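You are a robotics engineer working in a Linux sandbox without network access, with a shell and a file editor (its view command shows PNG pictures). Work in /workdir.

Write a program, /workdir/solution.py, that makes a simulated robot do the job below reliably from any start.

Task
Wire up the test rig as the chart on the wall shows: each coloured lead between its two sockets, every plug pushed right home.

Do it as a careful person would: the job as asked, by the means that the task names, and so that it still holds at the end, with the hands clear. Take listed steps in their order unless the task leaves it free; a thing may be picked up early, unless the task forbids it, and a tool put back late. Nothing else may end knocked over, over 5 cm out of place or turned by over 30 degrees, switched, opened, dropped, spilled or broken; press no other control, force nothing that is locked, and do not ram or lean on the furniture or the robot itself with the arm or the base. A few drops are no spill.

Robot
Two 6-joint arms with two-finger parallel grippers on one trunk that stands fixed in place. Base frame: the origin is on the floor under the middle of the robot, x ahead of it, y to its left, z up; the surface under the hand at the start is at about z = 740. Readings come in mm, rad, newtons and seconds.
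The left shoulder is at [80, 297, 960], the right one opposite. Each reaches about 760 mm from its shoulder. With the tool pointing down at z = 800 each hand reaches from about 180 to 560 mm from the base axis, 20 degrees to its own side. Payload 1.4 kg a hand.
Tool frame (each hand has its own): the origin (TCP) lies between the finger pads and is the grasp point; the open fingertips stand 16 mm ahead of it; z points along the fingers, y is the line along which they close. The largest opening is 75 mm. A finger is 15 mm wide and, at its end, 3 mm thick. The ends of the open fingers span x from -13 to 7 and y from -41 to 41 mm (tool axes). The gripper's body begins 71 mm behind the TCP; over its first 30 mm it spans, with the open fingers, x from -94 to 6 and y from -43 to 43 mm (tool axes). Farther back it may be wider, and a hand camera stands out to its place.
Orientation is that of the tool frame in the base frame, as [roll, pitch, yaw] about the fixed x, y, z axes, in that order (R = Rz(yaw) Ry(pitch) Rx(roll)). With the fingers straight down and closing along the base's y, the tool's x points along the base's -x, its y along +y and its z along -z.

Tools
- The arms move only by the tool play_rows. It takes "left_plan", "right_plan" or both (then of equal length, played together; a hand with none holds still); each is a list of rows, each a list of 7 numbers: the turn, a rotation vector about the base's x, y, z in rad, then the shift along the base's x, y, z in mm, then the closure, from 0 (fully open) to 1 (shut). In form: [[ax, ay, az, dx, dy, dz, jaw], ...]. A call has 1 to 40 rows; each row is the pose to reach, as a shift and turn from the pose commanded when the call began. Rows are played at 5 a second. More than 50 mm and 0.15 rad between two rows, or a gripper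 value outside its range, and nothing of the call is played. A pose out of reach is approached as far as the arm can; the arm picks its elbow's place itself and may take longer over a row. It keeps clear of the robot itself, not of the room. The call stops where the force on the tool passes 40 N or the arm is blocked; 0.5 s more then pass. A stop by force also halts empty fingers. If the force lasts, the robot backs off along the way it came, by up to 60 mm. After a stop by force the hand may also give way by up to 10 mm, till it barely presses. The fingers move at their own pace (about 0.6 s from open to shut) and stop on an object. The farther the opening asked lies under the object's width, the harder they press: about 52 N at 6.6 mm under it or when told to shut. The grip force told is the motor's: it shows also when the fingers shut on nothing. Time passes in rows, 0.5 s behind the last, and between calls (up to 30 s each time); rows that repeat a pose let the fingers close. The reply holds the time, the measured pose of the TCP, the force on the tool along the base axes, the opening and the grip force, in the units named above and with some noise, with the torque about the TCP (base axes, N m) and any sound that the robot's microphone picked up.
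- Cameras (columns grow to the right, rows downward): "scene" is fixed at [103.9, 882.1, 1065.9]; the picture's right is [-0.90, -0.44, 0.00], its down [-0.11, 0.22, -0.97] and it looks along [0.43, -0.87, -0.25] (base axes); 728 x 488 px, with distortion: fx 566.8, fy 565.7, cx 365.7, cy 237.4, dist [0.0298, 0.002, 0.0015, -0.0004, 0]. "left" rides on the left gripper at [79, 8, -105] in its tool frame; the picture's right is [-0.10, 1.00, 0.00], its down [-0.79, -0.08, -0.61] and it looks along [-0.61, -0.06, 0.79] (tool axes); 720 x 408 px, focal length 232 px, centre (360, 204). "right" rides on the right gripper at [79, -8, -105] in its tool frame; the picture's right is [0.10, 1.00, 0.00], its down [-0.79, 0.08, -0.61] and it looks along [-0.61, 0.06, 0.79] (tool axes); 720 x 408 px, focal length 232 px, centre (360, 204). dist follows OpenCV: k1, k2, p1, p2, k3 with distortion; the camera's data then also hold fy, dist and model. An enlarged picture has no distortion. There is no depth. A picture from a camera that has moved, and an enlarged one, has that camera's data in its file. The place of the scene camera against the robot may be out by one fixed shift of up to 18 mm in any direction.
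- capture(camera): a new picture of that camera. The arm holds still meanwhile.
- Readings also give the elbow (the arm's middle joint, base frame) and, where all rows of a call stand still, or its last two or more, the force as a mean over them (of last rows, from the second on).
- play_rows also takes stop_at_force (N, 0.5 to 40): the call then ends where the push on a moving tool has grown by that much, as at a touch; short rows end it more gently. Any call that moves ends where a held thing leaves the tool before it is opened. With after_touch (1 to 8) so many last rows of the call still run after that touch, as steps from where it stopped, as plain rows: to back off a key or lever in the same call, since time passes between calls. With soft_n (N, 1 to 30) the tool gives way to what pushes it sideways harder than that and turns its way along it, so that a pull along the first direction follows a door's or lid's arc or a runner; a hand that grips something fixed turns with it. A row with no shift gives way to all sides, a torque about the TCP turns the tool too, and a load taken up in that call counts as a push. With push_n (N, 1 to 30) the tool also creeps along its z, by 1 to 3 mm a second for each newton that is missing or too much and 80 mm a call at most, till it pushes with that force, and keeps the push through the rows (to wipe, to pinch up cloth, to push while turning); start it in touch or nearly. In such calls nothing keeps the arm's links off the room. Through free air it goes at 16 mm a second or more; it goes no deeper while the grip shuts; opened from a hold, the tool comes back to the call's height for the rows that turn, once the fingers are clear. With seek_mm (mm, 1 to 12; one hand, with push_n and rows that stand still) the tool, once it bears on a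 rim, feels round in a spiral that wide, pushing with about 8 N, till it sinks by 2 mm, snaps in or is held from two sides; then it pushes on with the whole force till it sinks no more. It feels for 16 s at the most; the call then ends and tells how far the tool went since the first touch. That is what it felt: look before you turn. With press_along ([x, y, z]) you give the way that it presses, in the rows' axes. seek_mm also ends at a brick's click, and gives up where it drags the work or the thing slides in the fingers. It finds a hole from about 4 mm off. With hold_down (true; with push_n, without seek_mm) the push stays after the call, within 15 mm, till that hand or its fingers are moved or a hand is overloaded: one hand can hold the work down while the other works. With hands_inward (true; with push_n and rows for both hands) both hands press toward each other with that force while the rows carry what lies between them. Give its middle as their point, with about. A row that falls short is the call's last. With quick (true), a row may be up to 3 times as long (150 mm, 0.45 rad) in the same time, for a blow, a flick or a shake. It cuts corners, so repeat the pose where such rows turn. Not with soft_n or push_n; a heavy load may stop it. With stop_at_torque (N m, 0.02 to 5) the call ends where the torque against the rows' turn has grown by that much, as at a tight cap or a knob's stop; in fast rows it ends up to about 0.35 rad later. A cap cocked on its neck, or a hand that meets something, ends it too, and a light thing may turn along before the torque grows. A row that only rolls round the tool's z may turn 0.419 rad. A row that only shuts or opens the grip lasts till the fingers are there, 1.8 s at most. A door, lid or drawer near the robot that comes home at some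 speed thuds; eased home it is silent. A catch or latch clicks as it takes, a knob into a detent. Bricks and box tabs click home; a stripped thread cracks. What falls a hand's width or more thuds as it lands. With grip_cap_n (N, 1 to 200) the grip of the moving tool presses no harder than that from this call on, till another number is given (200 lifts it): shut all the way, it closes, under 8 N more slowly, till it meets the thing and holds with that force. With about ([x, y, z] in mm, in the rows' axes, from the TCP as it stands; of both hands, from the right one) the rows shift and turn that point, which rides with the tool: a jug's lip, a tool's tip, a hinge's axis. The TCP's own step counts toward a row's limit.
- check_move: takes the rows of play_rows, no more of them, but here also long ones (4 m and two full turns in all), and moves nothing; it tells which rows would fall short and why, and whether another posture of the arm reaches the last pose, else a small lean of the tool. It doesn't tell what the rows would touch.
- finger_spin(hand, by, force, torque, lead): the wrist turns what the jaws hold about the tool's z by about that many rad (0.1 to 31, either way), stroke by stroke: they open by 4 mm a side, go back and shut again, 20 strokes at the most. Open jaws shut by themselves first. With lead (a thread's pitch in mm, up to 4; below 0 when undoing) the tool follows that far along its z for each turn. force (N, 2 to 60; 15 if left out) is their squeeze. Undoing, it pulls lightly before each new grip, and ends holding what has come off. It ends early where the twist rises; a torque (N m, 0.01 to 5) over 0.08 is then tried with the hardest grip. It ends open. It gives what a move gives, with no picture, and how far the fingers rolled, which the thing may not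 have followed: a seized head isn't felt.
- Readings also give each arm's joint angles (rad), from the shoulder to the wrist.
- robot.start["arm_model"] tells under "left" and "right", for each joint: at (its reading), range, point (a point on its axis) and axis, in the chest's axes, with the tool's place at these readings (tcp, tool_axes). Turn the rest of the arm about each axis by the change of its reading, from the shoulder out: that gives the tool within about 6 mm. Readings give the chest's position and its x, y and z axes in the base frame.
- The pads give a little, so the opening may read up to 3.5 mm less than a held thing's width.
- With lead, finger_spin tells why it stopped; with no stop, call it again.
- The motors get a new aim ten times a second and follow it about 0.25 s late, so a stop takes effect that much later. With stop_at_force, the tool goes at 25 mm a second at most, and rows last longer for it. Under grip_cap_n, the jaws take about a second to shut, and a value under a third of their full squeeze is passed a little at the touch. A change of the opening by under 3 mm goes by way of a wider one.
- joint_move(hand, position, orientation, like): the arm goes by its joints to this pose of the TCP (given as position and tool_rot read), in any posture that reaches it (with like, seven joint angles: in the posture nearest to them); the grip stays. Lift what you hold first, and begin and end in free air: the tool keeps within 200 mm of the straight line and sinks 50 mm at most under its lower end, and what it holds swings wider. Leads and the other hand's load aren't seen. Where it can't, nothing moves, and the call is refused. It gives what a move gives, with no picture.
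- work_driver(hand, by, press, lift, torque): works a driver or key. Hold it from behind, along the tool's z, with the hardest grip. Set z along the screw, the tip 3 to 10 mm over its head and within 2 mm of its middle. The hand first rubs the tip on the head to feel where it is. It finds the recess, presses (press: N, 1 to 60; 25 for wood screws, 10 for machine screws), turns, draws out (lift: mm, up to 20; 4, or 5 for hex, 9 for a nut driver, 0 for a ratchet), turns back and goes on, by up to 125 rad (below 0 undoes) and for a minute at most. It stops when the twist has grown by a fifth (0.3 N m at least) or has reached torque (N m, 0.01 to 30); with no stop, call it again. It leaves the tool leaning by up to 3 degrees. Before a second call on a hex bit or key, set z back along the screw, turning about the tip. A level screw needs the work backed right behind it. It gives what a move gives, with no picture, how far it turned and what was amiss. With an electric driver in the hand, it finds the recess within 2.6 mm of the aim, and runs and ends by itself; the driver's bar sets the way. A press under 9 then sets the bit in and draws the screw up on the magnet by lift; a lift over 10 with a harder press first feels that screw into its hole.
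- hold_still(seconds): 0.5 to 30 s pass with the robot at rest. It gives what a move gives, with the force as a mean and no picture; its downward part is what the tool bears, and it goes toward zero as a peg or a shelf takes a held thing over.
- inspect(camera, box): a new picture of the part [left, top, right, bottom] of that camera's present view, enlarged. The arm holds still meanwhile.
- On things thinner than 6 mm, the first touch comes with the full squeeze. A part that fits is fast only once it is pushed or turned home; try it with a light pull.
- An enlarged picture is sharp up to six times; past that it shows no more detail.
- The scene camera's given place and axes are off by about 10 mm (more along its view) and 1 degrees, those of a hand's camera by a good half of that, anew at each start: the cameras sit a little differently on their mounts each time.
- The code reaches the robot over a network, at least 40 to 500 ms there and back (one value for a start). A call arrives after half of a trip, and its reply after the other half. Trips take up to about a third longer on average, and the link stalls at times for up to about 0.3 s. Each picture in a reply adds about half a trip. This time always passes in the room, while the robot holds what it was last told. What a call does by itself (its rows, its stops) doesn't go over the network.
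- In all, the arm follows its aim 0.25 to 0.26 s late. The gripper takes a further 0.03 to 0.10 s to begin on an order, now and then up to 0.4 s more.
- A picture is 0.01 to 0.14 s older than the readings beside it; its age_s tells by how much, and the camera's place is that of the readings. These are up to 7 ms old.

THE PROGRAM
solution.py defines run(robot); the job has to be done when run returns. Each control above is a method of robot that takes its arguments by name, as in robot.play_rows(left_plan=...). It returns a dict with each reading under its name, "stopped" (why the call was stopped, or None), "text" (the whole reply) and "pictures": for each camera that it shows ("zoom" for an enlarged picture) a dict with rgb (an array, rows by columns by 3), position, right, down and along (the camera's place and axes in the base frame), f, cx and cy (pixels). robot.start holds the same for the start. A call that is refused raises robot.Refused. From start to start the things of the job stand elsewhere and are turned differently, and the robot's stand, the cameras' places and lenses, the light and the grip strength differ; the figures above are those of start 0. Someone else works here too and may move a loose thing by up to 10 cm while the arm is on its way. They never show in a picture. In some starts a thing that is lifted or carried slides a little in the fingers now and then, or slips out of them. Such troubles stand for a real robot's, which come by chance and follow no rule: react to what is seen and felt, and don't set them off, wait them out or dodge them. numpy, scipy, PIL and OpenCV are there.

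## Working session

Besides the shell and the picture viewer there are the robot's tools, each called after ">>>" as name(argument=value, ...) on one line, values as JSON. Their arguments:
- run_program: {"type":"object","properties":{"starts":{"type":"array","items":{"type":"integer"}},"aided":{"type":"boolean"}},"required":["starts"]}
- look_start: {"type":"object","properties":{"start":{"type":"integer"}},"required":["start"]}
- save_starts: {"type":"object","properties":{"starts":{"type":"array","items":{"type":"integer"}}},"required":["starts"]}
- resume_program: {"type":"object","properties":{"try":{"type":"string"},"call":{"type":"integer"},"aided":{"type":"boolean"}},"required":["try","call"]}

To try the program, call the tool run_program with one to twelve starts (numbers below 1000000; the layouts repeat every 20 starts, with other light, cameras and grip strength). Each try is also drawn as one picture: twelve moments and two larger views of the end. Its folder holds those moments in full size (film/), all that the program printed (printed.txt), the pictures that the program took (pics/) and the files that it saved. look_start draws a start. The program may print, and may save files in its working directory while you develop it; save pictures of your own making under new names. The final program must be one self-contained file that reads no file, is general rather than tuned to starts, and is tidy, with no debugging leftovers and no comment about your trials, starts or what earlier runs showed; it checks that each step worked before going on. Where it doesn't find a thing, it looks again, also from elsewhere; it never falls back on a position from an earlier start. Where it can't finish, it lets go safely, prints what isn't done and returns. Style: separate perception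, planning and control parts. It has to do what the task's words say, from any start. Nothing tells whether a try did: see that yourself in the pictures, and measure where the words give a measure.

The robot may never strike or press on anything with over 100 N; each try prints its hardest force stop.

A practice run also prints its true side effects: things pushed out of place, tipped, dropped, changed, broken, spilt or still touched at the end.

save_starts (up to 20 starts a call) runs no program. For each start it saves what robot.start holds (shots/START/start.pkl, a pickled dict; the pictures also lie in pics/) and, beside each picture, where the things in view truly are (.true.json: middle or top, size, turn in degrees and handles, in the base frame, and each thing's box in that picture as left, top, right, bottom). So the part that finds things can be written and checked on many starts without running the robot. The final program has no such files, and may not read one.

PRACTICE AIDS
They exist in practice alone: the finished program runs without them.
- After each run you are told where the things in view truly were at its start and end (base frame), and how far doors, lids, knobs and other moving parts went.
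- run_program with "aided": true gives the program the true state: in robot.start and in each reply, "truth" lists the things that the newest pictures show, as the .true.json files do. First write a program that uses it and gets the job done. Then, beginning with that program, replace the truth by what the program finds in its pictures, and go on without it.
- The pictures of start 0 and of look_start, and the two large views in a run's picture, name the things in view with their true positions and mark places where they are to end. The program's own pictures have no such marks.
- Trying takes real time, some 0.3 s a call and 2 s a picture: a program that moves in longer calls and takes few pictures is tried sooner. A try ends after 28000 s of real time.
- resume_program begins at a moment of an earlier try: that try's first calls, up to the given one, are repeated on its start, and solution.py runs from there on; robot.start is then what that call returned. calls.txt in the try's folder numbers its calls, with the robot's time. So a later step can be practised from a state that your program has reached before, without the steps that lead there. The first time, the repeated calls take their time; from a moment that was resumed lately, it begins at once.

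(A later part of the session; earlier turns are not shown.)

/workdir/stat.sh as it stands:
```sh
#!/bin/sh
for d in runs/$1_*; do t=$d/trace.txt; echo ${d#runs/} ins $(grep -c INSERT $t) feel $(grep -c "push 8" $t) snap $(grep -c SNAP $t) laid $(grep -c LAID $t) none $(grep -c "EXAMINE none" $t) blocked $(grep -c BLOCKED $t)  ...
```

>>> run_program(starts=[119,139,117,70,72,74,76,84,75,78,65,73])

```text
start 119: the program ran to its end; ended at 1797 s after 792 calls; force stops 0; side effects: none; picture: runs/024_start119/film.png
truly, at the start (base frame, mm): green test lead middle [315.0, 310.0, 744.0]; green test plug middle [385.0, 392.0, 746.0], turned -58.0 degrees; green test plug middle [418.0, 365.0, 746.0], turned -53.0 degrees; red test lead middle [327.0, 285.0, 745.0]; red test plug middle [429.0, 302.0, 746.0], turned -97.0 degrees; red test plug middle [444.0, 260.0, 746.0], turned -95.0 degrees; white test lead middle [311.0, 217.0, 742.0]; white test plug middle [423.0, 206.0, 746.0], turned -106.0 degrees; white test plug middle [411.0, 166.0, 746.0], turned -106.0 degrees; black test lead middle [335.0, 58.0, 743.0]; black test plug middle [435.0, 112.0, 746.0], turned -73.0 degrees; black test plug middle [444.0, 71.0, 746.0], turned -73.0 degrees; orange test lead middle [318.0, 6.0, 743.0]; orange test plug middle [424.0, 35.0, 746.0], turned -83.0 degrees; orange test plug middle [430.0, -5.0, 746.0], turned -87.0 degrees; yellow test lead middle [250.0, -110.0, 742.0]
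truly, at the end (base frame, mm): green test lead middle [396.0, 89.0, 763.0]; green test plug middle [486.0, -8.0, 782.0], turned 90.0 degrees; green test plug middle [486.0, 188.0, 782.0], turned -90.0 degrees; red test lead middle [406.0, 312.0, 824.0]; red test plug middle [486.0, 410.0, 782.0], turned -90.0 degrees; red test plug middle [486.0, 252.0, 782.0], turned -90.0 degrees; white test lead middle [387.0, -149.0, 764.0]; white test plug middle [486.0, -196.0, 782.0], turned -90.0 degrees; white test plug middle [486.0, -102.0, 782.0], turned -90.0 degrees; black test lead middle [386.0, 316.0, 775.0]; black test plug middle [486.0, 284.0, 782.0], turned -90.0 degrees; black test plug middle [485.0, 378.0, 782.0], turned 100.0 degrees; orange test lead middle [419.0, 25.0, 766.0]; orange test plug middle [486.0, 123.0, 782.0], turned -88.0 degrees; orange test plug middle [486.0, -70.0, 782.0], turned -90.0 degrees; yellow test lead middle [393.0, 91.0, 763.0]
the left arm was stopped on its way
All leads are wired.

start 139: the program ran to its end; ended at 2046 s after 1131 calls; force stops 1, the hardest at 51 N; side effects: none; picture: runs/024_start139/film.png
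truly, at the start (base frame, mm): green test lead middle [315.0, 310.0, 744.0]; green test plug middle [385.0, 392.0, 746.0], turned -58.0 degrees; green test plug middle [418.0, 365.0, 746.0], turned -53.0 degrees; red test lead middle [327.0, 285.0, 745.0]; red test plug middle [429.0, 302.0, 746.0], turned -97.0 degrees; red test plug middle [444.0, 260.0, 746.0], turned -95.0 degrees; white test lead middle [311.0, 217.0, 742.0]; white test plug middle [423.0, 206.0, 746.0], turned -106.0 degrees; white test plug middle [411.0, 166.0, 746.0], turned -106.0 degrees; black test lead middle [335.0, 58.0, 743.0]; black test plug middle [435.0, 112.0, 746.0], turned -73.0 degrees; black test plug middle [444.0, 71.0, 746.0], turned -73.0 degrees; orange test lead middle [318.0, 6.0, 743.0]; orange test plug middle [424.0, 35.0, 746.0], turned -83.0 degrees; orange test plug middle [430.0, -5.0, 746.0], turned -87.0 degrees; yellow test lead middle [250.0, -110.0, 742.0]
truly, at the end (base frame, mm): green test lead middle [434.0, 51.0, 773.0]; green test plug middle [486.0, -8.0, 782.0], turned -57.0 degrees; green test plug middle [483.0, 188.0, 782.0], turned -89.0 degrees; red test lead middle [408.0, 301.0, 799.0]; red test plug middle [486.0, 410.0, 782.0], turned 70.0 degrees; red test plug middle [486.0, 252.0, 782.0], turned -90.0 degrees; white test lead middle [387.0, -149.0, 764.0]; white test plug middle [486.0, -196.0, 782.0], turned -90.0 degrees; white test plug middle [486.0, -102.0, 782.0], turned -90.0 degrees; black test lead middle [402.0, 287.0, 774.0]; black test plug middle [486.0, 284.0, 782.0], turned -90.0 degrees; black test plug middle [486.0, 378.0, 782.0], turned 90.0 degrees; orange test lead middle [390.0, 24.0, 762.0]; orange test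 plug middle [486.0, 124.0, 782.0], turned -90.0 degrees; orange test plug middle [486.0, -70.0, 782.0], turned -90.0 degrees; yellow test lead middle [314.0, -201.0, 742.0]
the left arm does not reach [-311.  -10.  305.]
the left arm was stopped on its way
the left arm does not reach [-286.  -16.  315.]
the left arm does not reach [-312.  -10.  305.]
the left arm was stopped on its way
the left arm does not reach [-287.  -17.  316.]
the left arm does not reach [-314.  -11.  307.]
the left arm was stopped on its way
the left arm does not reach [-289.  -18.  317.]
the left arm does not reach [-316.  -12.  308.]
the left arm was stopped on its way
the left arm does not reach [-291.  -20.  318.]
the left arm does not reach [-318.  -14.  309.]
the left arm was stopped on its way
the left arm does not reach [-292.  -20.  319.]
the left arm does not reach [-319.  -15.  310.]
the left arm was stopped on its way
the left arm does not reach [-294.  -22.  320.]
the left arm does not reach [-321.  -16.  311.]
the left arm was stopped on its way
the left arm does not reach [-296.  -23.  322.]
the left arm does not reach [-323.  -17.  312.]
the left arm was stopped on its way
the left arm does not reach [-298.  -24.  323.]
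the left arm does not reach [-325.  -18.  313.]
the left arm was stopped on its way
the left arm does not reach [-300.  -26.  324.]
the left arm does not reach [-327.  -20.  314.]
the left arm was stopped on its way
the left arm was stopped on its way
the left arm does not reach [-303.  -28.  327.]
the left arm does not reach [-330.  -21.  317.]
the left arm was stopped on its way
the left arm does not reach [-305.  -29.  328.]
the left arm does not reach [-332.  -22.  318.]
the left arm was stopped on its way
the left arm does not reach [-306.  -29.  330.]
the left arm does not reach [-334.  -23.  321.]
the left arm was stopped on its way
the left arm does not reach [-308.  -30.  332.]
the left arm does not reach [-336.  -24.  323.]
the left arm was stopped on its way
the left arm does not reach [-310.  -31.  335.]
the left arm does not reach [-337.  -24.  325.]
the left arm was stopped on its way
the left arm was stopped on its way
the left arm was stopped on its way
Not done: no plug is seen to be home in SUPPLY +12V, SUPPLY 0V, DRIVER GND, DRIVER VIN, DRIVER M2, DRIVER M1, DRIVER RET, DRIVER OUT, MOTOR A, MOTOR B, END STOP C, END STOP NC, MAGNET X, MAGNET Y
the left arm was stopped on its way
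the left arm does not reach [-317.  -35.  341.]
the left arm does not reach [-345.  -28.  331.]
the left arm was stopped on its way
the left arm does not reach [-320.  -37.  343.]
the left arm does not reach [-349.  -31.  334.]

start 117: the program ran to its end; ended at 1307 s after 682 calls; force stops 0; side effects: none; picture: runs/024_start117/film.png
truly, at the start (base frame, mm): green test lead middle [271.0, 380.0, 742.0]; green test plug middle [383.0, 381.0, 746.0], turned -100.0 degrees; green test plug middle [376.0, 340.0, 746.0], turned -100.0 degrees; red test lead middle [273.0, 255.0, 742.0]; red test plug middle [381.0, 286.0, 746.0], turned -85.0 degrees; red test plug middle [384.0, 244.0, 746.0], turned -85.0 degrees; white test lead middle [298.0, 162.0, 742.0]; white test plug middle [400.0, 207.0, 746.0], turned -73.0 degrees; white test plug middle [410.0, 168.0, 746.0], turned -78.0 degrees; black test lead middle [261.0, 82.0, 754.0]; black test plug middle [363.0, 111.0, 746.0], turned -179.0 degrees; black test plug middle [372.0, 85.0, 746.0], turned 156.0 degrees; orange test lead middle [312.0, 56.0, 743.0]; orange test plug middle [423.0, 52.0, 746.0], turned -103.0 degrees; orange test plug middle [415.0, 11.0, 746.0], turned -106.0 degrees; yellow test lead middle [258.0, -65.0, 742.0]
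truly, at the end (base frame, mm): green test lead middle [291.0, 421.0, 742.0]; green test plug middle [390.0, 475.0, 746.0], turned -69.0 degrees; green test plug middle [399.0, 441.0, 746.0], turned -66.0 degrees; red test lead middle [384.0, 332.0, 764.0]; red test plug middle [486.0, 410.0, 782.0], turned -90.0 degrees; red test plug middle [486.0, 252.0, 781.0], turned -90.0 degrees; white test lead middle [387.0, -149.0, 764.0]; white test plug middle [486.0, -196.0, 782.0], turned -90.0 degrees; white test plug middle [486.0, -102.0, 782.0], turned -90.0 degrees; black test lead middle [447.0, 264.0, 785.0]; black test plug middle [484.0, 378.0, 782.0], turned -89.0 degrees; black test plug middle [485.0, 284.0, 782.0], turned -89.0 degrees; orange test lead middle [390.0, 31.0, 761.0]; orange test plug middle [486.0, 124.0, 782.0], turned -89.0 degrees; orange test plug middle [486.0, -70.0, 782.0], turned -90.0 degrees; yellow test lead middle [316.0, -196.0, 742.0]
 on its way
the left arm does not reach [-287.  -13.  298.]
the left arm does not reach [-312.   -9.  288.]
the left arm was stopped on its way
the left arm does not reach [-288.  -13.  297.]
the left arm does not reach [-313.   -9.  288.]
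the left arm was stopped on its way
the left arm does not reach [-289.  -14.  298.]
the left arm does not reach [-315.  -10.  289.]
the left arm was stopped on its way
the left arm does not reach [-291.  -14.  298.]
the left arm does not reach [-316.  -10.  289.]
the left arm was stopped on its way
the left arm does not reach [-293.  -14.  298.]
the left arm does not reach [-318.  -11.  289.]
the left arm was stopped on its way
the left arm does not reach [-294.  -16.  299.]
the left arm does not reach [-320.  -11.  289.]
the left arm was stopped on its way
the left arm does not reach [-296.  -15.  299.]
the left arm does not reach [-321.  -12.  290.]
the left arm was stopped on its way
the left arm does not reach [-297.  -16.  299.]
the left arm does not reach [-322.  -12.  290.]
the left arm was stopped on its way
the left arm does not reach [-298.  -17.  300.]
the left arm does not reach [-324.  -13.  290.]
the left arm was stopped on its way
the left arm does not reach [-301.  -17.  300.]
the left arm does not reach [-326.  -14.  291.]
the left arm was stopped on its way
the left arm was stopped on its way
the left arm does not reach [-303.  -19.  301.]
the left arm does not reach [-328.  -14.  291.]
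the left arm was stopped on its way
the left arm does not reach [-304.  -19.  301.]
the left arm does not reach [-329.  -14.  292.]
the left arm was stopped on its way
the left arm does not reach [-306.  -19.  302.]
the left arm does not reach [-330.  -14.  292.]
the left arm was stopped on its way
the left arm does not reach [-307.  -21.  302.]
the left arm does not reach [-332.  -16.  292.]
the left arm was stopped on its way
the left arm was stopped on its way
the left arm was stopped on its way
the left arm was stopped on its way
the left arm was stopped on its way
Not done: no plug is seen to be home in SUPPLY +12V, SUPPLY 0V, DRIVER GND, DRIVER VIN, DRIVER M2, DRIVER M1, DRIVER RET, DRIVER OUT, MOTOR A, MOTOR B, END STOP C, END STOP NC, MAGNET X, MAGNET Y
the left arm was stopped on its way
the left arm does not reach [-313.  -24.  304.]
the left arm does not reach [-338.  -20.  295.]
the left arm was stopped on its way
the left arm does not reach [-315.  -25.  305.]
the left arm does not reach [-339.  -20.  295.]

start 70: the program ran to its end; ended at 1676 s after 850 calls; force stops 0; side effects: none; picture: runs/024_start70/film.png
truly, at the start (base frame, mm): green test lead middle [381.0, 298.0, 742.0]; green test plug middle [486.0, 337.0, 746.0], turned -80.0 degrees; green test plug middle [493.0, 295.0, 746.0], turned -80.0 degrees; red test lead middle [337.0, 150.0, 743.0]; red test plug middle [428.0, 209.0, 746.0], turned -75.0 degrees; red test plug middle [450.0, 171.0, 746.0], turned -68.0 degrees; white test lead middle [327.0, 121.0, 745.0]; white test plug middle [439.0, 107.0, 746.0], turned -106.0 degrees; white test plug middle [424.0, 68.0, 746.0], turned -105.0 degrees; black test lead middle [314.0, -16.0, 742.0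]; black test plug middle [418.0, 26.0, 746.0], turned -79.0 degrees; black test plug middle [426.0, -16.0, 746.0], turned -79.0 degrees; orange test lead middle [325.0, -109.0, 744.0]; orange test plug middle [426.0, -59.0, 746.0], turned -75.0 degrees; orange test plug middle [435.0, -100.0, 746.0], turned -75.0 degrees; yellow test lead middle [288.0, -168.0, 743.0]
truly, at the end (base frame, mm): green test lead middle [454.0, -11.0, 772.0]; green test plug middle [536.0, -108.0, 782.0], turned -90.0 degrees; green test plug middle [536.0, 88.0, 782.0], turned -90.0 degrees; red test lead middle [436.0, 225.0, 762.0]; red test plug middle [536.0, 310.0, 782.0], turned -90.0 degrees; red test plug middle [536.0, 152.0, 782.0], turned -90.0 degrees; white test lead middle [438.0, -251.0, 766.0]; white test plug middle [536.0, -296.0, 782.0], turned -90.0 degrees; white test plug middle [536.0, -202.0, 782.0], turned -90.0 degrees; black test lead middle [437.0, 226.0, 765.0]; black test plug middle [536.0, 184.0, 782.0], turned -90.0 degrees; black test plug middle [536.0, 278.0, 782.0], turned -90.0 degrees; orange test lead middle [438.0, -70.0, 770.0]; orange test plug middle [536.0, 24.0, 782.0], turned -89.0 degrees; orange test plug middle [536.0, -170.0, 782.0], turned -91.0 degrees; yellow test lead middle [436.0, -13.0, 764.0]
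the yellow plug does not find DRIVER M1
the white plug hangs among other leads
the white plug hangs among other leads
All leads are wired.

start 72: the program ran to its end; ended at 1033 s after 531 calls; force stops 0; side effects: none; picture: runs/024_start72/film.png
truly, at the start (base frame, mm): green test lead middle [402.0, 233.0, 743.0]; green test plug middle [485.0, 309.0, 746.0], turned -59.0 degrees; green test plug middle [506.0, 273.0, 746.0], turned -59.0 degrees; red test lead middle [382.0, 183.0, 743.0]; red test plug middle [494.0, 188.0, 746.0], turned -96.0 degrees; red test plug middle [488.0, 148.0, 746.0], turned -98.0 degrees; white test lead middle [362.0, 53.0, 742.0]; white test plug middle [461.0, 105.0, 746.0], turned -73.0 degrees; white test plug middle [473.0, 65.0, 746.0], turned -78.0 degrees; black test lead middle [354.0, -21.0, 742.0]; black test plug middle [457.0, 6.0, 746.0], turned -85.0 degrees; black test plug middle [469.0, -23.0, 746.0], turned -89.0 degrees; orange test lead middle [343.0, -109.0, 742.0]; orange test plug middle [448.0, -71.0, 746.0], turned -81.0 degrees; orange test plug middle [455.0, -112.0, 746.0], turned -81.0 degrees; yellow test lead middle [316.0, -196.0, 742.0]
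truly, at the end (base frame, mm): green test lead middle [483.0, 38.0, 779.0]; green test plug middle [536.0, -107.0, 782.0], turned -92.0 degrees; green test plug middle [536.0, 88.0, 782.0], turned -90.0 degrees; red test lead middle [474.0, 195.0, 781.0]; red test plug middle [536.0, 309.0, 782.0], turned -87.0 degrees; red test plug middle [536.0, 152.0, 782.0], turned -90.0 degrees; white test lead middle [437.0, -249.0, 764.0]; white test plug middle [536.0, -296.0, 782.0], turned -90.0 degrees; white test plug middle [536.0, -202.0, 782.0], turned -90.0 degrees; black test lead middle [447.0, 196.0, 776.0]; black test plug middle [536.0, 184.0, 782.0], turned -90.0 degrees; black test plug middle [536.0, 278.0, 782.0], turned -89.0 degrees; orange test lead middle [440.0, -73.0, 762.0]; orange test plug middle [536.0, 24.0, 782.0], turned -90.0 degrees; orange test plug middle [536.0, -170.0, 782.0], turned -90.0 degrees; yellow test lead middle [442.0, -11.0, 768.0]
All leads are wired.

start 74: the program ran to its end; ended at 1508 s after 787 calls; force stops 0; side effects: none; picture: runs/024_start74/film.png
truly, at the start (base frame, mm): green test lead middle [287.0, 401.0, 742.0]; green test plug middle [397.0, 418.0, 746.0], turned -92.0 degrees; green test plug middle [396.0, 376.0, 746.0], turned -92.0 degrees; red test lead middle [373.0, 364.0, 743.0]; red test plug middle [484.0, 365.0, 746.0], turned -100.0 degrees; red test plug middle [477.0, 324.0, 746.0], turned -100.0 degrees; white test lead middle [391.0, 286.0, 742.0]; white test plug middle [500.0, 261.0, 746.0], turned -114.0 degrees; white test plug middle [483.0, 222.0, 746.0], turned -114.0 degrees; black test lead middle [329.0, 141.0, 742.0]; black test plug middle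 [436.0, 174.0, 746.0], turned -84.0 degrees; black test plug middle [440.0, 132.0, 746.0], turned -84.0 degrees; orange test lead middle [350.0, 44.0, 742.0]; orange test plug middle [460.0, 64.0, 746.0], turned -90.0 degrees; orange test plug middle [459.0, 22.0, 746.0], turned -90.0 degrees; yellow test lead middle [290.0, -62.0, 742.0]
truly, at the end (base frame, mm): green test lead middle [472.0, 175.0, 779.0]; green test plug middle [536.0, 42.0, 782.0], turned -91.0 degrees; green test plug middle [536.0, 238.0, 782.0], turned -90.0 degrees; red test lead middle [468.0, 339.0, 792.0]; red test plug middle [536.0, 460.0, 782.0], turned -90.0 degrees; red test plug middle [536.0, 302.0, 782.0], turned -90.0 degrees; white test lead middle [439.0, -97.0, 762.0]; white test plug middle [536.0, -146.0, 782.0], turned -90.0 degrees; white test plug middle [536.0, -52.0, 782.0], turned -90.0 degrees; black test lead middle [438.0, 376.0, 764.0]; black test plug middle [536.0, 334.0, 782.0], turned -91.0 degrees; black test plug middle [536.0, 428.0, 782.0], turned -90.0 degrees; orange test lead middle [440.0, 78.0, 763.0]; orange test plug middle [536.0, 174.0, 782.0], turned -90.0 degrees; orange test plug middle [536.0, -20.0, 782.0], turned -91.0 degrees; yellow test lead middle [443.0, 141.0, 762.0]
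something holds the left hand back
the white plug does not find MAGNET Y
All leads are wired.

start 76: the program ran to its end; ended at 1011 s after 581 calls; force stops 0; side effects: none; picture: runs/024_start76/film.png
truly, at the start (base frame, mm): green test lead middle [346.0, 315.0, 742.0]; green test plug middle [445.0, 367.0, 746.0], turned -73.0 degrees; green test plug middle [458.0, 327.0, 746.0], turned -73.0 degrees; red test lead middle [372.0, 245.0, 742.0]; red test plug middle [482.0, 267.0, 746.0], turned -90.0 degrees; red test plug middle [482.0, 225.0, 746.0], turned -90.0 degrees; white test lead middle [342.0, 166.0, 744.0]; white test plug middle [459.0, 153.0, 746.0], turned -101.0 degrees; white test plug middle [437.0, 125.0, 746.0], turned -99.0 degrees; black test lead middle [339.0, 110.0, 742.0]; black test plug middle [439.0, 67.0, 746.0], turned -124.0 degrees; black test plug middle [421.0, 30.0, 746.0], turned -125.0 degrees; orange test lead middle [383.0, -36.0, 742.0]; orange test plug middle [494.0, -24.0, 746.0], turned -94.0 degrees; orange test plug middle [491.0, -66.0, 746.0], turned -94.0 degrees; yellow test lead middle [389.0, -121.0, 742.0]
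truly, at the end (base frame, mm): green test lead middle [456.0, 40.0, 765.0]; green test plug middle [536.0, -58.0, 782.0], turned -90.0 degrees; green test plug middle [536.0, 138.0, 782.0], turned -90.0 degrees; red test lead middle [434.0, 282.0, 763.0]; red test plug middle [536.0, 360.0, 782.0], turned -90.0 degrees; red test plug middle [536.0, 202.0, 782.0], turned -91.0 degrees; white test lead middle [437.0, -199.0, 764.0]; white test plug middle [536.0, -246.0, 782.0], turned -90.0 degrees; white test plug middle [536.0, -152.0, 782.0], turned -90.0 degrees; black test lead middle [437.0, 278.0, 765.0]; black test plug middle [536.0, 234.0, 782.0], turned -90.0 degrees; black test plug middle [536.0, 328.0, 782.0], turned -90.0 degrees; orange test lead middle [439.0, -24.0, 762.0]; orange test plug middle [536.0, 73.0, 782.0], turned -88.0 degrees; orange test plug middle [536.0, -120.0, 782.0], turned -90.0 degrees; yellow test lead middle [441.0, 39.0, 769.0]
All leads are wired.

start 84: the program ran to its end; ended at 1402 s after 805 calls; force stops 0; side effects: none; picture: runs/024_start84/film.png
truly, at the start (base frame, mm): green test lead middle [368.0, 356.0, 743.0]; green test plug middle [476.0, 395.0, 746.0], turned -73.0 degrees; green test plug middle [472.0, 371.0, 746.0], turned -70.0 degrees; red test lead middle [357.0, 299.0, 742.0]; red test plug middle [463.0, 292.0, 746.0], turned -106.0 degrees; red test plug middle [467.0, 271.0, 746.0], turned -96.0 degrees; white test lead middle [359.0, 203.0, 742.0]; white test plug middle [471.0, 201.0, 746.0], turned -102.0 degrees; white test plug middle [462.0, 160.0, 746.0], turned -102.0 degrees; black test lead middle [376.0, 101.0, 744.0]; black test plug middle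 [487.0, 115.0, 746.0], turned -96.0 degrees; black test plug middle [485.0, 73.0, 746.0], turned -95.0 degrees; orange test lead middle [390.0, 77.0, 744.0]; orange test plug middle [490.0, 27.0, 746.0], turned -125.0 degrees; orange test plug middle [465.0, -6.0, 746.0], turned -129.0 degrees; yellow test lead middle [350.0, -95.0, 742.0]
truly, at the end (base frame, mm): green test lead middle [459.0, 89.0, 766.0]; green test plug middle [536.0, -8.0, 782.0], turned -90.0 degrees; green test plug middle [536.0, 188.0, 782.0], turned -90.0 degrees; red test lead middle [434.0, 331.0, 763.0]; red test plug middle [536.0, 410.0, 782.0], turned -90.0 degrees; red test plug middle [536.0, 252.0, 782.0], turned -90.0 degrees; white test lead middle [456.0, -117.0, 768.0]; white test plug middle [536.0, -196.0, 782.0], turned -90.0 degrees; white test plug middle [536.0, -102.0, 782.0], turned -90.0 degrees; black test lead middle [437.0, 328.0, 765.0]; black test plug middle [536.0, 284.0, 782.0], turned -90.0 degrees; black test plug middle [536.0, 378.0, 782.0], turned -90.0 degrees; orange test lead middle [439.0, 28.0, 762.0]; orange test plug middle [536.0, 123.0, 782.0], turned -88.0 degrees; orange test plug middle [536.0, -70.0, 782.0], turned -91.0 degrees; yellow test lead middle [440.0, 85.0, 767.0]
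the blue plug does not find DRIVER OUT
the fingers missed the yellow plug
All leads are wired.

start 75: the program ran to its end; ended at 1074 s after 609 calls; force stops 0; side effects: none; picture: runs/024_start75/film.png
truly, at the start (base frame, mm): green test lead middle [357.0, 425.0, 742.0]; green test plug middle [468.0, 408.0, 746.0], turned -110.0 degrees; green test plug middle [454.0, 368.0, 746.0], turned -110.0 degrees; red test lead middle [357.0, 315.0, 742.0]; red test plug middle [469.0, 322.0, 746.0], turned -97.0 degrees; red test plug middle [463.0, 281.0, 746.0], turned -97.0 degrees; white test lead middle [378.0, 220.0, 742.0]; white test plug middle [489.0, 209.0, 746.0], turned -106.0 degrees; white test plug middle [477.0, 168.0, 746.0], turned -106.0 degrees; black test lead middle [377.0, 104.0, 742.0]; black test plug middle [489.0, 107.0, 746.0], turned -99.0 degrees; black test plug middle [482.0, 65.0, 746.0], turned -99.0 degrees; orange test lead middle [368.0, -12.0, 744.0]; orange test plug middle [476.0, 21.0, 746.0], turned -83.0 degrees; orange test plug middle [478.0, -20.0, 746.0], turned -85.0 degrees; yellow test lead middle [320.0, -63.0, 743.0]
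truly, at the end (base frame, mm): green test lead middle [453.0, 90.0, 767.0]; green test plug middle [536.0, -8.0, 782.0], turned -90.0 degrees; green test plug middle [536.0, 188.0, 782.0], turned -90.0 degrees; red test lead middle [434.0, 331.0, 763.0]; red test plug middle [536.0, 410.0, 782.0], turned -90.0 degrees; red test plug middle [536.0, 252.0, 782.0], turned -90.0 degrees; white test lead middle [437.0, -150.0, 764.0]; white test plug middle [536.0, -196.0, 782.0], turned -90.0 degrees; white test plug middle [536.0, -102.0, 782.0], turned -90.0 degrees; black test lead middle [437.0, 330.0, 765.0]; black test plug middle [536.0, 284.0, 782.0], turned -90.0 degrees; black test plug middle [536.0, 378.0, 782.0], turned -90.0 degrees; orange test lead middle [454.0, 35.0, 768.0]; orange test plug middle [536.0, 124.0, 782.0], turned -90.0 degrees; orange test plug middle [536.0, -70.0, 782.0], turned -91.0 degrees; yellow test lead middle [453.0, 75.0, 769.0]
All leads are wired.

start 78: the program ran to its end; ended at 1319 s after 716 calls; force stops 0; side effects: none; picture: runs/024_start78/film.png
truly, at the start (base frame, mm): green test lead middle [333.0, 255.0, 742.0]; green test plug middle [438.0, 300.0, 746.0], turned -72.0 degrees; green test plug middle [440.0, 267.0, 746.0], turned -72.0 degrees; red test lead middle [375.0, 165.0, 742.0]; red test plug middle [483.0, 196.0, 746.0], turned -83.0 degrees; red test plug middle [486.0, 158.0, 746.0], turned -86.0 degrees; white test lead middle [373.0, 64.0, 742.0]; white test plug middle [481.0, 94.0, 746.0], turned -86.0 degrees; white test plug middle [484.0, 52.0, 746.0], turned -86.0 degrees; black test lead middle [371.0, -9.0, 742.0]; black test plug middle [481.0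, 15.0, 746.0], turned -88.0 degrees; black test plug middle [482.0, -27.0, 746.0], turned -88.0 degrees; orange test lead middle [365.0, -97.0, 742.0]; orange test plug middle [473.0, -67.0, 746.0], turned -84.0 degrees; orange test plug middle [477.0, -109.0, 746.0], turned -87.0 degrees; yellow test lead middle [308.0, -207.0, 743.0]
truly, at the end (base frame, mm): green test lead middle [457.0, -11.0, 763.0]; green test plug middle [536.0, -108.0, 782.0], turned -91.0 degrees; green test plug middle [536.0, 88.0, 782.0], turned -90.0 degrees; red test lead middle [434.0, 231.0, 762.0]; red test plug middle [536.0, 310.0, 782.0], turned -90.0 degrees; red test plug middle [536.0, 152.0, 782.0], turned -90.0 degrees; white test lead middle [438.0, -240.0, 765.0]; white test plug middle [536.0, -296.0, 782.0], turned -91.0 degrees; white test plug middle [536.0, -202.0, 782.0], turned -90.0 degrees; black test lead middle [437.0, 228.0, 765.0]; black test plug middle [536.0, 184.0, 782.0], turned -90.0 degrees; black test plug middle [536.0, 278.0, 782.0], turned -90.0 degrees; orange test lead middle [441.0, -75.0, 758.0]; orange test plug middle [536.0, 24.0, 782.0], turned -90.0 degrees; orange test plug middle [536.0, -170.0, 782.0], turned -90.0 degrees; yellow test lead middle [477.0, -52.0, 775.0]
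All leads are wired.

start 65: the program ran to its end; ended at 1047 s after 538 calls; force stops 0; side effects: none; picture: runs/024_start65/film.png
truly, at the start (base frame, mm): green test lead middle [353.0, 343.0, 742.0]; green test plug middle [457.0, 302.0, 746.0], turned -123.0 degrees; green test plug middle [435.0, 266.0, 746.0], turned -123.0 degrees; red test lead middle [389.0, 242.0, 742.0]; red test plug middle [502.0, 245.0, 746.0], turned -106.0 degrees; red test plug middle [491.0, 204.0, 746.0], turned -106.0 degrees; white test lead middle [395.0, 144.0, 742.0]; white test plug middle [506.0, 140.0, 746.0], turned -103.0 degrees; white test plug middle [497.0, 99.0, 746.0], turned -103.0 degrees; black test lead middle [383.0, 7.0, 742.0]; black test plug middle [492.0, 32.0, 746.0], turned -88.0 degrees; black test plug middle [493.0, -10.0, 746.0], turned -88.0 degrees; orange test lead middle [317.0, -77.0, 742.0]; orange test plug middle [425.0, -48.0, 746.0], turned -86.0 degrees; orange test plug middle [428.0, -90.0, 746.0], turned -86.0 degrees; yellow test lead middle [374.0, -185.0, 742.0]
truly, at the end (base frame, mm): green test lead middle [452.0, -10.0, 772.0]; green test plug middle [536.0, -108.0, 782.0], turned -90.0 degrees; green test plug middle [536.0, 88.0, 782.0], turned -90.0 degrees; red test lead middle [435.0, 225.0, 763.0]; red test plug middle [536.0, 310.0, 782.0], turned -90.0 degrees; red test plug middle [536.0, 152.0, 782.0], turned -90.0 degrees; white test lead middle [447.0, -248.0, 779.0]; white test plug middle [536.0, -296.0, 782.0], turned -91.0 degrees; white test plug middle [536.0, -202.0, 782.0], turned -90.0 degrees; black test lead middle [437.0, 224.0, 765.0]; black test plug middle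 [536.0, 184.0, 782.0], turned -90.0 degrees; black test plug middle [536.0, 278.0, 782.0], turned -90.0 degrees; orange test lead middle [440.0, -73.0, 761.0]; orange test plug middle [536.0, 24.0, 782.0], turned -90.0 degrees; orange test plug middle [536.0, -170.0, 782.0], turned -90.0 degrees; yellow test lead middle [443.0, -11.0, 765.0]
All leads are wired.

start 73: the program ran to its end; ended at 1304 s after 665 calls; force stops 0; side effects: none; picture: runs/024_start73/film.png
truly, at the start (base frame, mm): green test lead middle [346.0, 424.0, 742.0]; green test plug middle [453.0, 389.0, 746.0], turned -119.0 degrees; green test plug middle [432.0, 352.0, 746.0], turned -119.0 degrees; red test lead middle [364.0, 283.0, 742.0]; red test plug middle [473.0, 307.0, 746.0], turned -89.0 degrees; red test plug middle [474.0, 265.0, 746.0], turned -89.0 degrees; white test lead middle [369.0, 181.0, 742.0]; white test plug middle [475.0, 218.0, 746.0], turned -82.0 degrees; white test plug middle [481.0, 176.0, 746.0], turned -82.0 degrees; black test lead middle [325.0, 94.0, 742.0]; black test plug middle [434.0, 117.0, 746.0], turned -89.0 degrees; black test plug middle [435.0, 75.0, 746.0], turned -89.0 degrees; orange test lead middle [330.0, -4.0, 742.0]; orange test plug middle [438.0, 26.0, 746.0], turned -85.0 degrees; orange test plug middle [441.0, -15.0, 746.0], turned -85.0 degrees; yellow test lead middle [310.0, -89.0, 742.0]
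truly, at the end (base frame, mm): green test lead middle [455.0, 90.0, 765.0]; green test plug middle [536.0, -8.0, 782.0], turned -90.0 degrees; green test plug middle [536.0, 188.0, 782.0], turned -90.0 degrees; red test lead middle [434.0, 331.0, 763.0]; red test plug middle [536.0, 410.0, 782.0], turned -90.0 degrees; red test plug middle [536.0, 252.0, 782.0], turned -91.0 degrees; white test lead middle [437.0, -149.0, 764.0]; white test plug middle [536.0, -196.0, 782.0], turned -90.0 degrees; white test plug middle [536.0, -102.0, 782.0], turned -90.0 degrees; black test lead middle [436.0, 330.0, 765.0]; black test plug middle [536.0, 284.0, 782.0], turned -90.0 degrees; black test plug middle [536.0, 378.0, 782.0], turned -90.0 degrees; orange test lead middle [439.0, 26.0, 762.0]; orange test plug middle [536.0, 123.0, 782.0], turned -88.0 degrees; orange test plug middle [536.0, -70.0, 782.0], turned -90.0 degrees; yellow test lead middle [441.0, 91.0, 767.0]
the yellow plug does not find DRIVER M1
All leads are wired.
```

```bash
cd /workdir; ./stat.sh 024 | cut -c1-150; for s in 117 139; do echo == $s; grep -v "^left_\|^right_" runs/024_start$s/trace.txt | grep -m1 -B14 -A3 "does not reach \[-[23]" | cut -c1-190; done
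```

```text
024_start117 ins 10 feel 10 snap 9 laid 6 none 1 blocked 2 pinch 0 trouble 252 maxgap minq minshare 0.66 682 1307s END real 1773
024_start119 ins 16 feel 18 snap 16 laid 6 none 3 blocked 5 pinch 0 trouble 2 maxgap 2.0 minq 0.75 minshare 0.70 792 1797s END real 2332
024_start139 ins 19 feel 45 snap 16 laid 10 none 4 blocked 4 pinch 0 trouble 226 maxgap minq minshare 0.45 1131 2046s END real 3124
024_start65 ins 14 feel 14 snap 14 laid 5 none 1 blocked 0 pinch 0 trouble 0 maxgap 1.2 minq 0.66 minshare 0.84 538 1047s END real 1516
024_start70 ins 17 feel 27 snap 16 laid 8 none 1 blocked 6 pinch 0 trouble 1 maxgap 1.0 minq 0.65 minshare 0.72 850 1676s END real 2351
024_start72 ins 14 feel 15 snap 14 laid 4 none 0 blocked 0 pinch 0 trouble 0 maxgap 0.8 minq 0.62 minshare 0.89 531 1033s END real 1589
024_start73 ins 15 feel 24 snap 14 laid 8 none 1 blocked 0 pinch 0 trouble 1 maxgap 1.5 minq 0.67 minshare 0.93 665 1304s END real 1931
024_start74 ins 17 feel 31 snap 15 laid 10 none 1 blocked 0 pinch 0 trouble 3 maxgap 2.8 minq 0.71 minshare 0.69 787 1507s END real 2183
024_start75 ins 14 feel 14 snap 14 laid 8 none 0 blocked 0 pinch 0 trouble 0 maxgap 1.5 minq 0.69 minshare 0.85 609 1074s END real 1611
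024_start76 ins 14 feel 16 snap 14 laid 6 none 0 blocked 0 pinch 0 trouble 0 maxgap 0.8 minq 0.70 minshare 0.89 581 1011s END real 1520
024_start78 ins 14 feel 14 snap 14 laid 8 none 0 blocked 4 pinch 0 trouble 0 maxgap 1.5 minq 0.67 minshare 0.84 716 1319s END real 1930
024_start84 ins 15 feel 24 snap 14 laid 8 none 0 blocked 5 pinch 0 trouble 1 maxgap 1.5 minq 0.67 minshare 0.72 805 1402s END real 2172
== 117
== 139
```

```bash
cd /workdir && ls && wc -l src/*.py && cat build.sh stat.sh tr.sh && cat stub.py && ls runs/024_start117
```

```text
__pycache__
an1.py
an10.py
an11.py
an2.py
an3.py
an4.py
an5.py
an6.py
an7.py
an8.py
an9.py
bak
build.sh
data.py
dev.py
devlib.py
ed.py
exp.py
fit1.py
kin.py
lay.py
main.py
mkviews.py
mont.py
mv.py
pics
poses.pkl
rp.py
runs
shots
show.py
solution.py
src
start0
stat.sh
stub.py
sv.py
t1.py
t10.py
t11.py
t12.py
t13.py
t14.py
t15.py
t16.py
t17.py
t18.py
t19.py
t2.py
t20.py
t21.py
t22.py
t3.py
t4.py
t5.py
t6.py
t7.py
t8.py
t9.py
tr.sh
v
views11.pkl
vw.py
   89 src/a_base.py
  263 src/b_rig.py
  170 src/c_hand.py
  212 src/d_plugs.py
  161 src/e_held.py
   58 src/f_chart.py
  282 src/g_plan.py
  219 src/h_arm.py
   74 src/k_job.py
  482 src/m_job.py
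 2010 total
#!/bin/sh
cd /workdir; cat src/[a-z]_*.py > main.py
#!/bin/sh
for d in runs/$1_*; do t=$d/trace.txt; echo ${d#runs/} ins $(grep -c INSERT $t) feel $(grep -c "push 8" $t) snap $(grep -c SNAP $t) laid $(grep -c LAID $t) none $(grep -c "EXAMINE none" $t) blocked $(grep -c BLOCKED $t) pinch $(grep -c PINCH $t) trouble $(grep -c "TROUBLE\|STOP" $t) maxgap $(grep INSPECT $t | awk '{print $6}' | sort -n | tail -1) minq $(grep INSPECT $t | awk '{print $10}' | sort -n | head -1) minshare $(grep PICK $t | sed 's/.*share //' | sort -n | head -1 | cut -c1-4) $(tail -1 $t); done
#!/bin/sh
grep -v "settle\|push 8\|push 18.*SNAP" runs/$1/trace.txt | awk '!/INSPECT/ || $6>2.2 || $10<0.55' | sed 's/ pitch -\?0\b//; s/ 6.0)/)/g; s/ w 10.[789]//' | cut -c1-${4:-150} | awk -v a=${2:-0} -v b=${3:-9999} '$1+0>=a && $1+0<=b'
import sys; sys.path.insert(0,'/workdir')
import dev
def run(robot): dev.go(robot)
calls.txt
ck119.ck
ck266.ck
ck28.ck
ck409.ck
ck516.ck
ck550.ck
ck583.ck
ck616.ck
ck664.ck
ck673.ck
ck674.ck
ck675.ck
ck676.ck
ck677.ck
ck678.ck
film
film.png
log.pkl
pics
printed.txt
solution.py
trace.txt
views.pkl
```

```bash
cd /workdir && cat src/h_arm.py
```

```text
# ----------------------------------------------------------------------------------------------
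# Control: one arm
# ----------------------------------------------------------------------------------------------

def given_camera(picture):
    axes = np.transpose([picture["right"], picture["down"], picture["along"]])
    return pose(Rotation.from_matrix(axes).as_matrix(), picture["position"])


def eased_line(stops, pace):
    """Poses along straight lines through the stops, at most `pace` apart and closer near the ends."""
    steps = [difference(b, a) for a, b in zip(stops, stops[1:])]
    lengths = np.cumsum([0] + [max(np.linalg.norm(s[:3]), 330 * np.linalg.norm(s[3:]), 1e-3) for s in steps])
    left, poses = 0.0, []
    while left < lengths[-1]:
        place = lengths[-1] - left
        i = min(np.searchsorted(lengths, place), len(steps)) - 1
        poses.append(nudged(stops[i], steps[i] * (place - lengths[i]) / (lengths[i + 1] - lengths[i])))
        left += min(pace, 3.0 + 0.8 * left, 10.0 + 0.4 * place)
    return poses[::-1]


class Friction:
    """How far each joint's command has to lead for the joint to move: bias + band * direction."""

    def __init__(self):
        self.state = np.c_[np.zeros(6), np.radians([0.4, 1.2, 1.2, 0.9, 0.7, 0.9])]
        self.covariance = np.tile(np.diag(np.radians([0.5, 0.3]) ** 2), (6, 1, 1))

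    def lead(self, direction):
        return self.state[:, 0] + self.state[:, 1] * direction

    def forget(self, bias, band):
        self.covariance[:, 0, 0] += bias ** 2
        self.covariance[:, 1, 1] += band ** 2

    def learn(self, direction, lead):
        for j in np.flatnonzero(np.abs(direction) == 1):
            seen = np.array([1.0, direction[j]])
            gain = self.covariance[j] @ seen / (seen @ self.covariance[j] @ seen + np.radians(0.07) ** 2)
            self.state[j] += gain * (lead[j] - self.state[j] @ seen)
            self.covariance[j] -= np.outer(gain, seen @ self.covariance[j])
        self.state[:, 1] = np.clip(self.state[:, 1], 0.002, 0.06)


class Arm:
    """Moves a hand to poses in the rig frame, and takes its pictures."""

    STIFFNESS = np.array([80.0, 80.0, 80.0, 10.0, 10.0, 10.0]) * 1000      # N mm per rad
    CAMERA_MIDDLE = np.array([95.0, 0.0, -125.0])                          # in the tool frame
    STAND_FRONT, STAND_TOP = 188.0, 888.0        # base x and z; the camera has to stay before or above them

    def __init__(self, robot, side):
        self.robot, self.side = robot, side
        self.outward = 1 if side == "left" else -1
        self.chain = Chain(robot.start, side)
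        self.friction = Friction()
        self.command, self.command_known = self.read(robot.start), True
        self.jaw, self.heard_snap = 0.0, False
        self.whole_picture = robot.start["pictures"][side]
        self.calibration = Calibration(self.chain, inverse(self.command) @ given_camera(self.whole_picture))

    def ask(self, control, **arguments):
        try:
            return control(**arguments)
        except self.robot.Refused as refusal:
            raise Trouble(f"the robot refuses: {refusal}") from refusal

    def read(self, reply):
        """Take in a reply's readings; returns the tool's pose as read."""
        def reading(name):
            return np.array(reply[f"{self.side}_{name}"], float)

        tool = pose(Rotation.from_euler("xyz", reading("tool_rot")).as_matrix(), reading("position"))
        coarse = reading("joint angles")[Chain.JOINTS]
        fine = self.chain.solve(tool, coarse)
        self.joints = coarse if fine is None or np.abs(fine - coarse).max() > 0.1 else fine
        self.opening, self.squeeze = float(reading("grip_width")), float(reading("gripper_force"))
        return tool

    @property
    def tool(self):
        return self.calibration.tool(self.joints)

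    def from_base(self, tool):
        return inverse(self.calibration.rig()) @ tool

    def reaches(self, *goals):
        """Whether the hand can work at all these poses."""
        joints = self.chain.home
        for goal in goals:
            joints = self.calibration.joints_for(goal, joints)
            if joints is None or self.chain.slack(joints) < 0.08 or joints[2] < 0.8:
                return False
            x, _, z = apply(self.chain.forward(joints)[0], self.CAMERA_MIDDLE)
            if x < self.STAND_FRONT and z < self.STAND_TOP:
                return False
        return True

    def snap(self, box=None):
        """A picture from the hand's camera, placed as well as the calibration can tell."""
        if box is None:
            picture = self.ask(self.robot.capture, camera=self.side)["pictures"][self.side]
        else:
            picture = self.ask(self.robot.inspect, camera=self.side, box=[round(v) for v in box])["pictures"]["zoom"]
        self.calibration.moved_to(self.joints)
        view = View(picture, self.calibration.mount())
        view.hidden = cover(view, finger_parts(self.opening) + [PALM], picture["f"] / 100)
        view.camera = self.calibration.camera(self.joints)
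        return view

    def zoom(self, points, width):
        """An enlarged picture, so many pixels wide or more, of where these points should be."""
        view = View(self.whole_picture, self.calibration.camera(self.joints))
        size, pixels = np.array(view.rgb.shape[1::-1]), view.project(np.reshape(points, (-1, 3)))
        half = size / 2 * min(1.0, max(width / size[0], *np.ptp(pixels, axis=0) / size))
        middle = np.clip((pixels.min(0) + pixels.max(0)) / 2, half, size - half)
        return self.snap([*middle - half, *middle + half])

    def joint_path(self, poses):
        path = [self.joints]
        for goal in poses:
            joints = self.calibration.joints_for(goal, path[-1])
            if joints is not None and self.chain.slack(joints) > 0:
                path.append(joints)
            elif goal is poses[-1]:
                raise Trouble(f"the {self.side} arm does not reach {goal[:3, 3].round()}")
        return path[1:]

    def lead(self, path):
        """The aims that make the joints follow a path despite friction, and their last directions."""
        direction, before, aims = np.zeros(6), self.joints, []
        for joints in path:
            turning = np.abs(joints - before) > 2e-4
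            direction = np.where(turning, np.sign(joints - before), direction)
            before = np.where(turning, joints, before)
            aims.append(joints + self.friction.lead(direction))
        return aims, direction

    def play(self, aims, opening=None):
        """Send the joints' aims as rows. Returns whether all of them were played."""
        self.jaw = self.jaw if opening is None else 1 - opening / FULL_OPENING
        poses = [self.command]
        for aim in aims:
            last = poses[-1]
            step = difference(self.chain.forward(aim)[0], last)
            parts = int(max(np.linalg.norm(step[:3]) / 49, np.linalg.norm(step[3:]) / 0.147)) + 1
            poses += [nudged(last, step * (k + 1) / parts) for k in range(parts)]
        for first in range(1, len(poses), 40):
            batch = poses[first:first + 40]
            rows = [[*np.roll(difference(goal, self.command), 3).tolist(), float(self.jaw)] for goal in batch]
            reply = self.ask(self.robot.play_rows, **{f"{self.side}_plan": rows})
            self.command, tool = batch[-1], self.read(reply)
            self.heard_snap |= "snap" in reply["text"]
            if reply["stopped"] or "out of reach" in reply["text"]:
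                self.command, self.command_known = tool, False
                return False
        return True

    def follow(self, path, opening=None, touching=False):
        """Take the joints along a path, and learn their friction from where they come to rest."""
        aims, direction = self.lead(path)
        travel = np.abs(path[-1] - self.joints).max()
        if not self.play(aims + aims[-1:], opening):
            raise Trouble(f"the {self.side} arm was stopped on its way")
        self.friction.forget(0.0005 + 0.008 * min(travel, 0.5), 0.0005)
        if touching:
            return
        if self.command_known:
            self.friction.learn(direction, aims[-1] - self.joints)
        else:
            self.command = self.chain.forward(self.joints + self.friction.lead(direction))[0]
            self.command_known = True
            self.friction.forget(0.004, 0.0)

    def move(self, *goals, pace=40.0, **options):
        """Go through the goals along straight lines, `pace` mm a row, and end gently."""
        self.follow(self.joint_path(eased_line([self.tool, *goals], pace)), **options)

    def approach(self, goal, way):
        """Come to a goal with a run-up along `way`.

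        Each joint then bears on the same side of its friction and its play as when the hand goes on.
        """
        end, beyond = (self.joint_path([place])[0] for place in (goal, shifted(goal, 8 * way)))
        run_up = np.sign(beyond - end) * np.maximum(np.abs(beyond - end), 0.012)
        self.friction.forget(0.0015, 0.0005)
        self.follow([end - share * run_up for share in (0.7, 1, 1, 1, 0.8, 0.6, 0.4, 0.25, 0.1, 0)])

    def settle(self, goal, way, point, tolerance):
        """Approach a goal, and again until a point that rides with the tool is on the right line."""
        friction, misses = copy.deepcopy(self.friction), []
        for _ in range(4):
            self.approach(goal, way)
            misses.append(np.linalg.norm(np.cross(apply(self.tool, point) - apply(goal, point), way)))
            if misses[-1] < tolerance:
                return
        if min(misses) > 3.5:
            self.friction = friction
            raise Trouble(f"something holds the {self.side} hand back")

    def push(self, poses, forces, point):
        """Follow the poses, one a row, while a point that rides with the tool pushes along x.

        Each joint's aim leads by what its share of the force bends it, so the wrist keeps its angle.
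        """
        path = self.joint_path(poses)
        aims, _ = self.lead(path)
        for aim, joints, force in zip(aims, path, forces):
            tool, jacobian = self.chain.forward(joints)
            along = force * self.calibration.rig()[:3, 0]
            aim += jacobian.T @ np.r_[along, np.cross(tool[:3, :3] @ point, along)] / self.STIFFNESS
        return self.play(aims)

    def grip(self, opening):
        """Open or shut the fingers, with the joints at ease."""
        self.play([self.joints + self.friction.lead(0)] * 3, opening)
```

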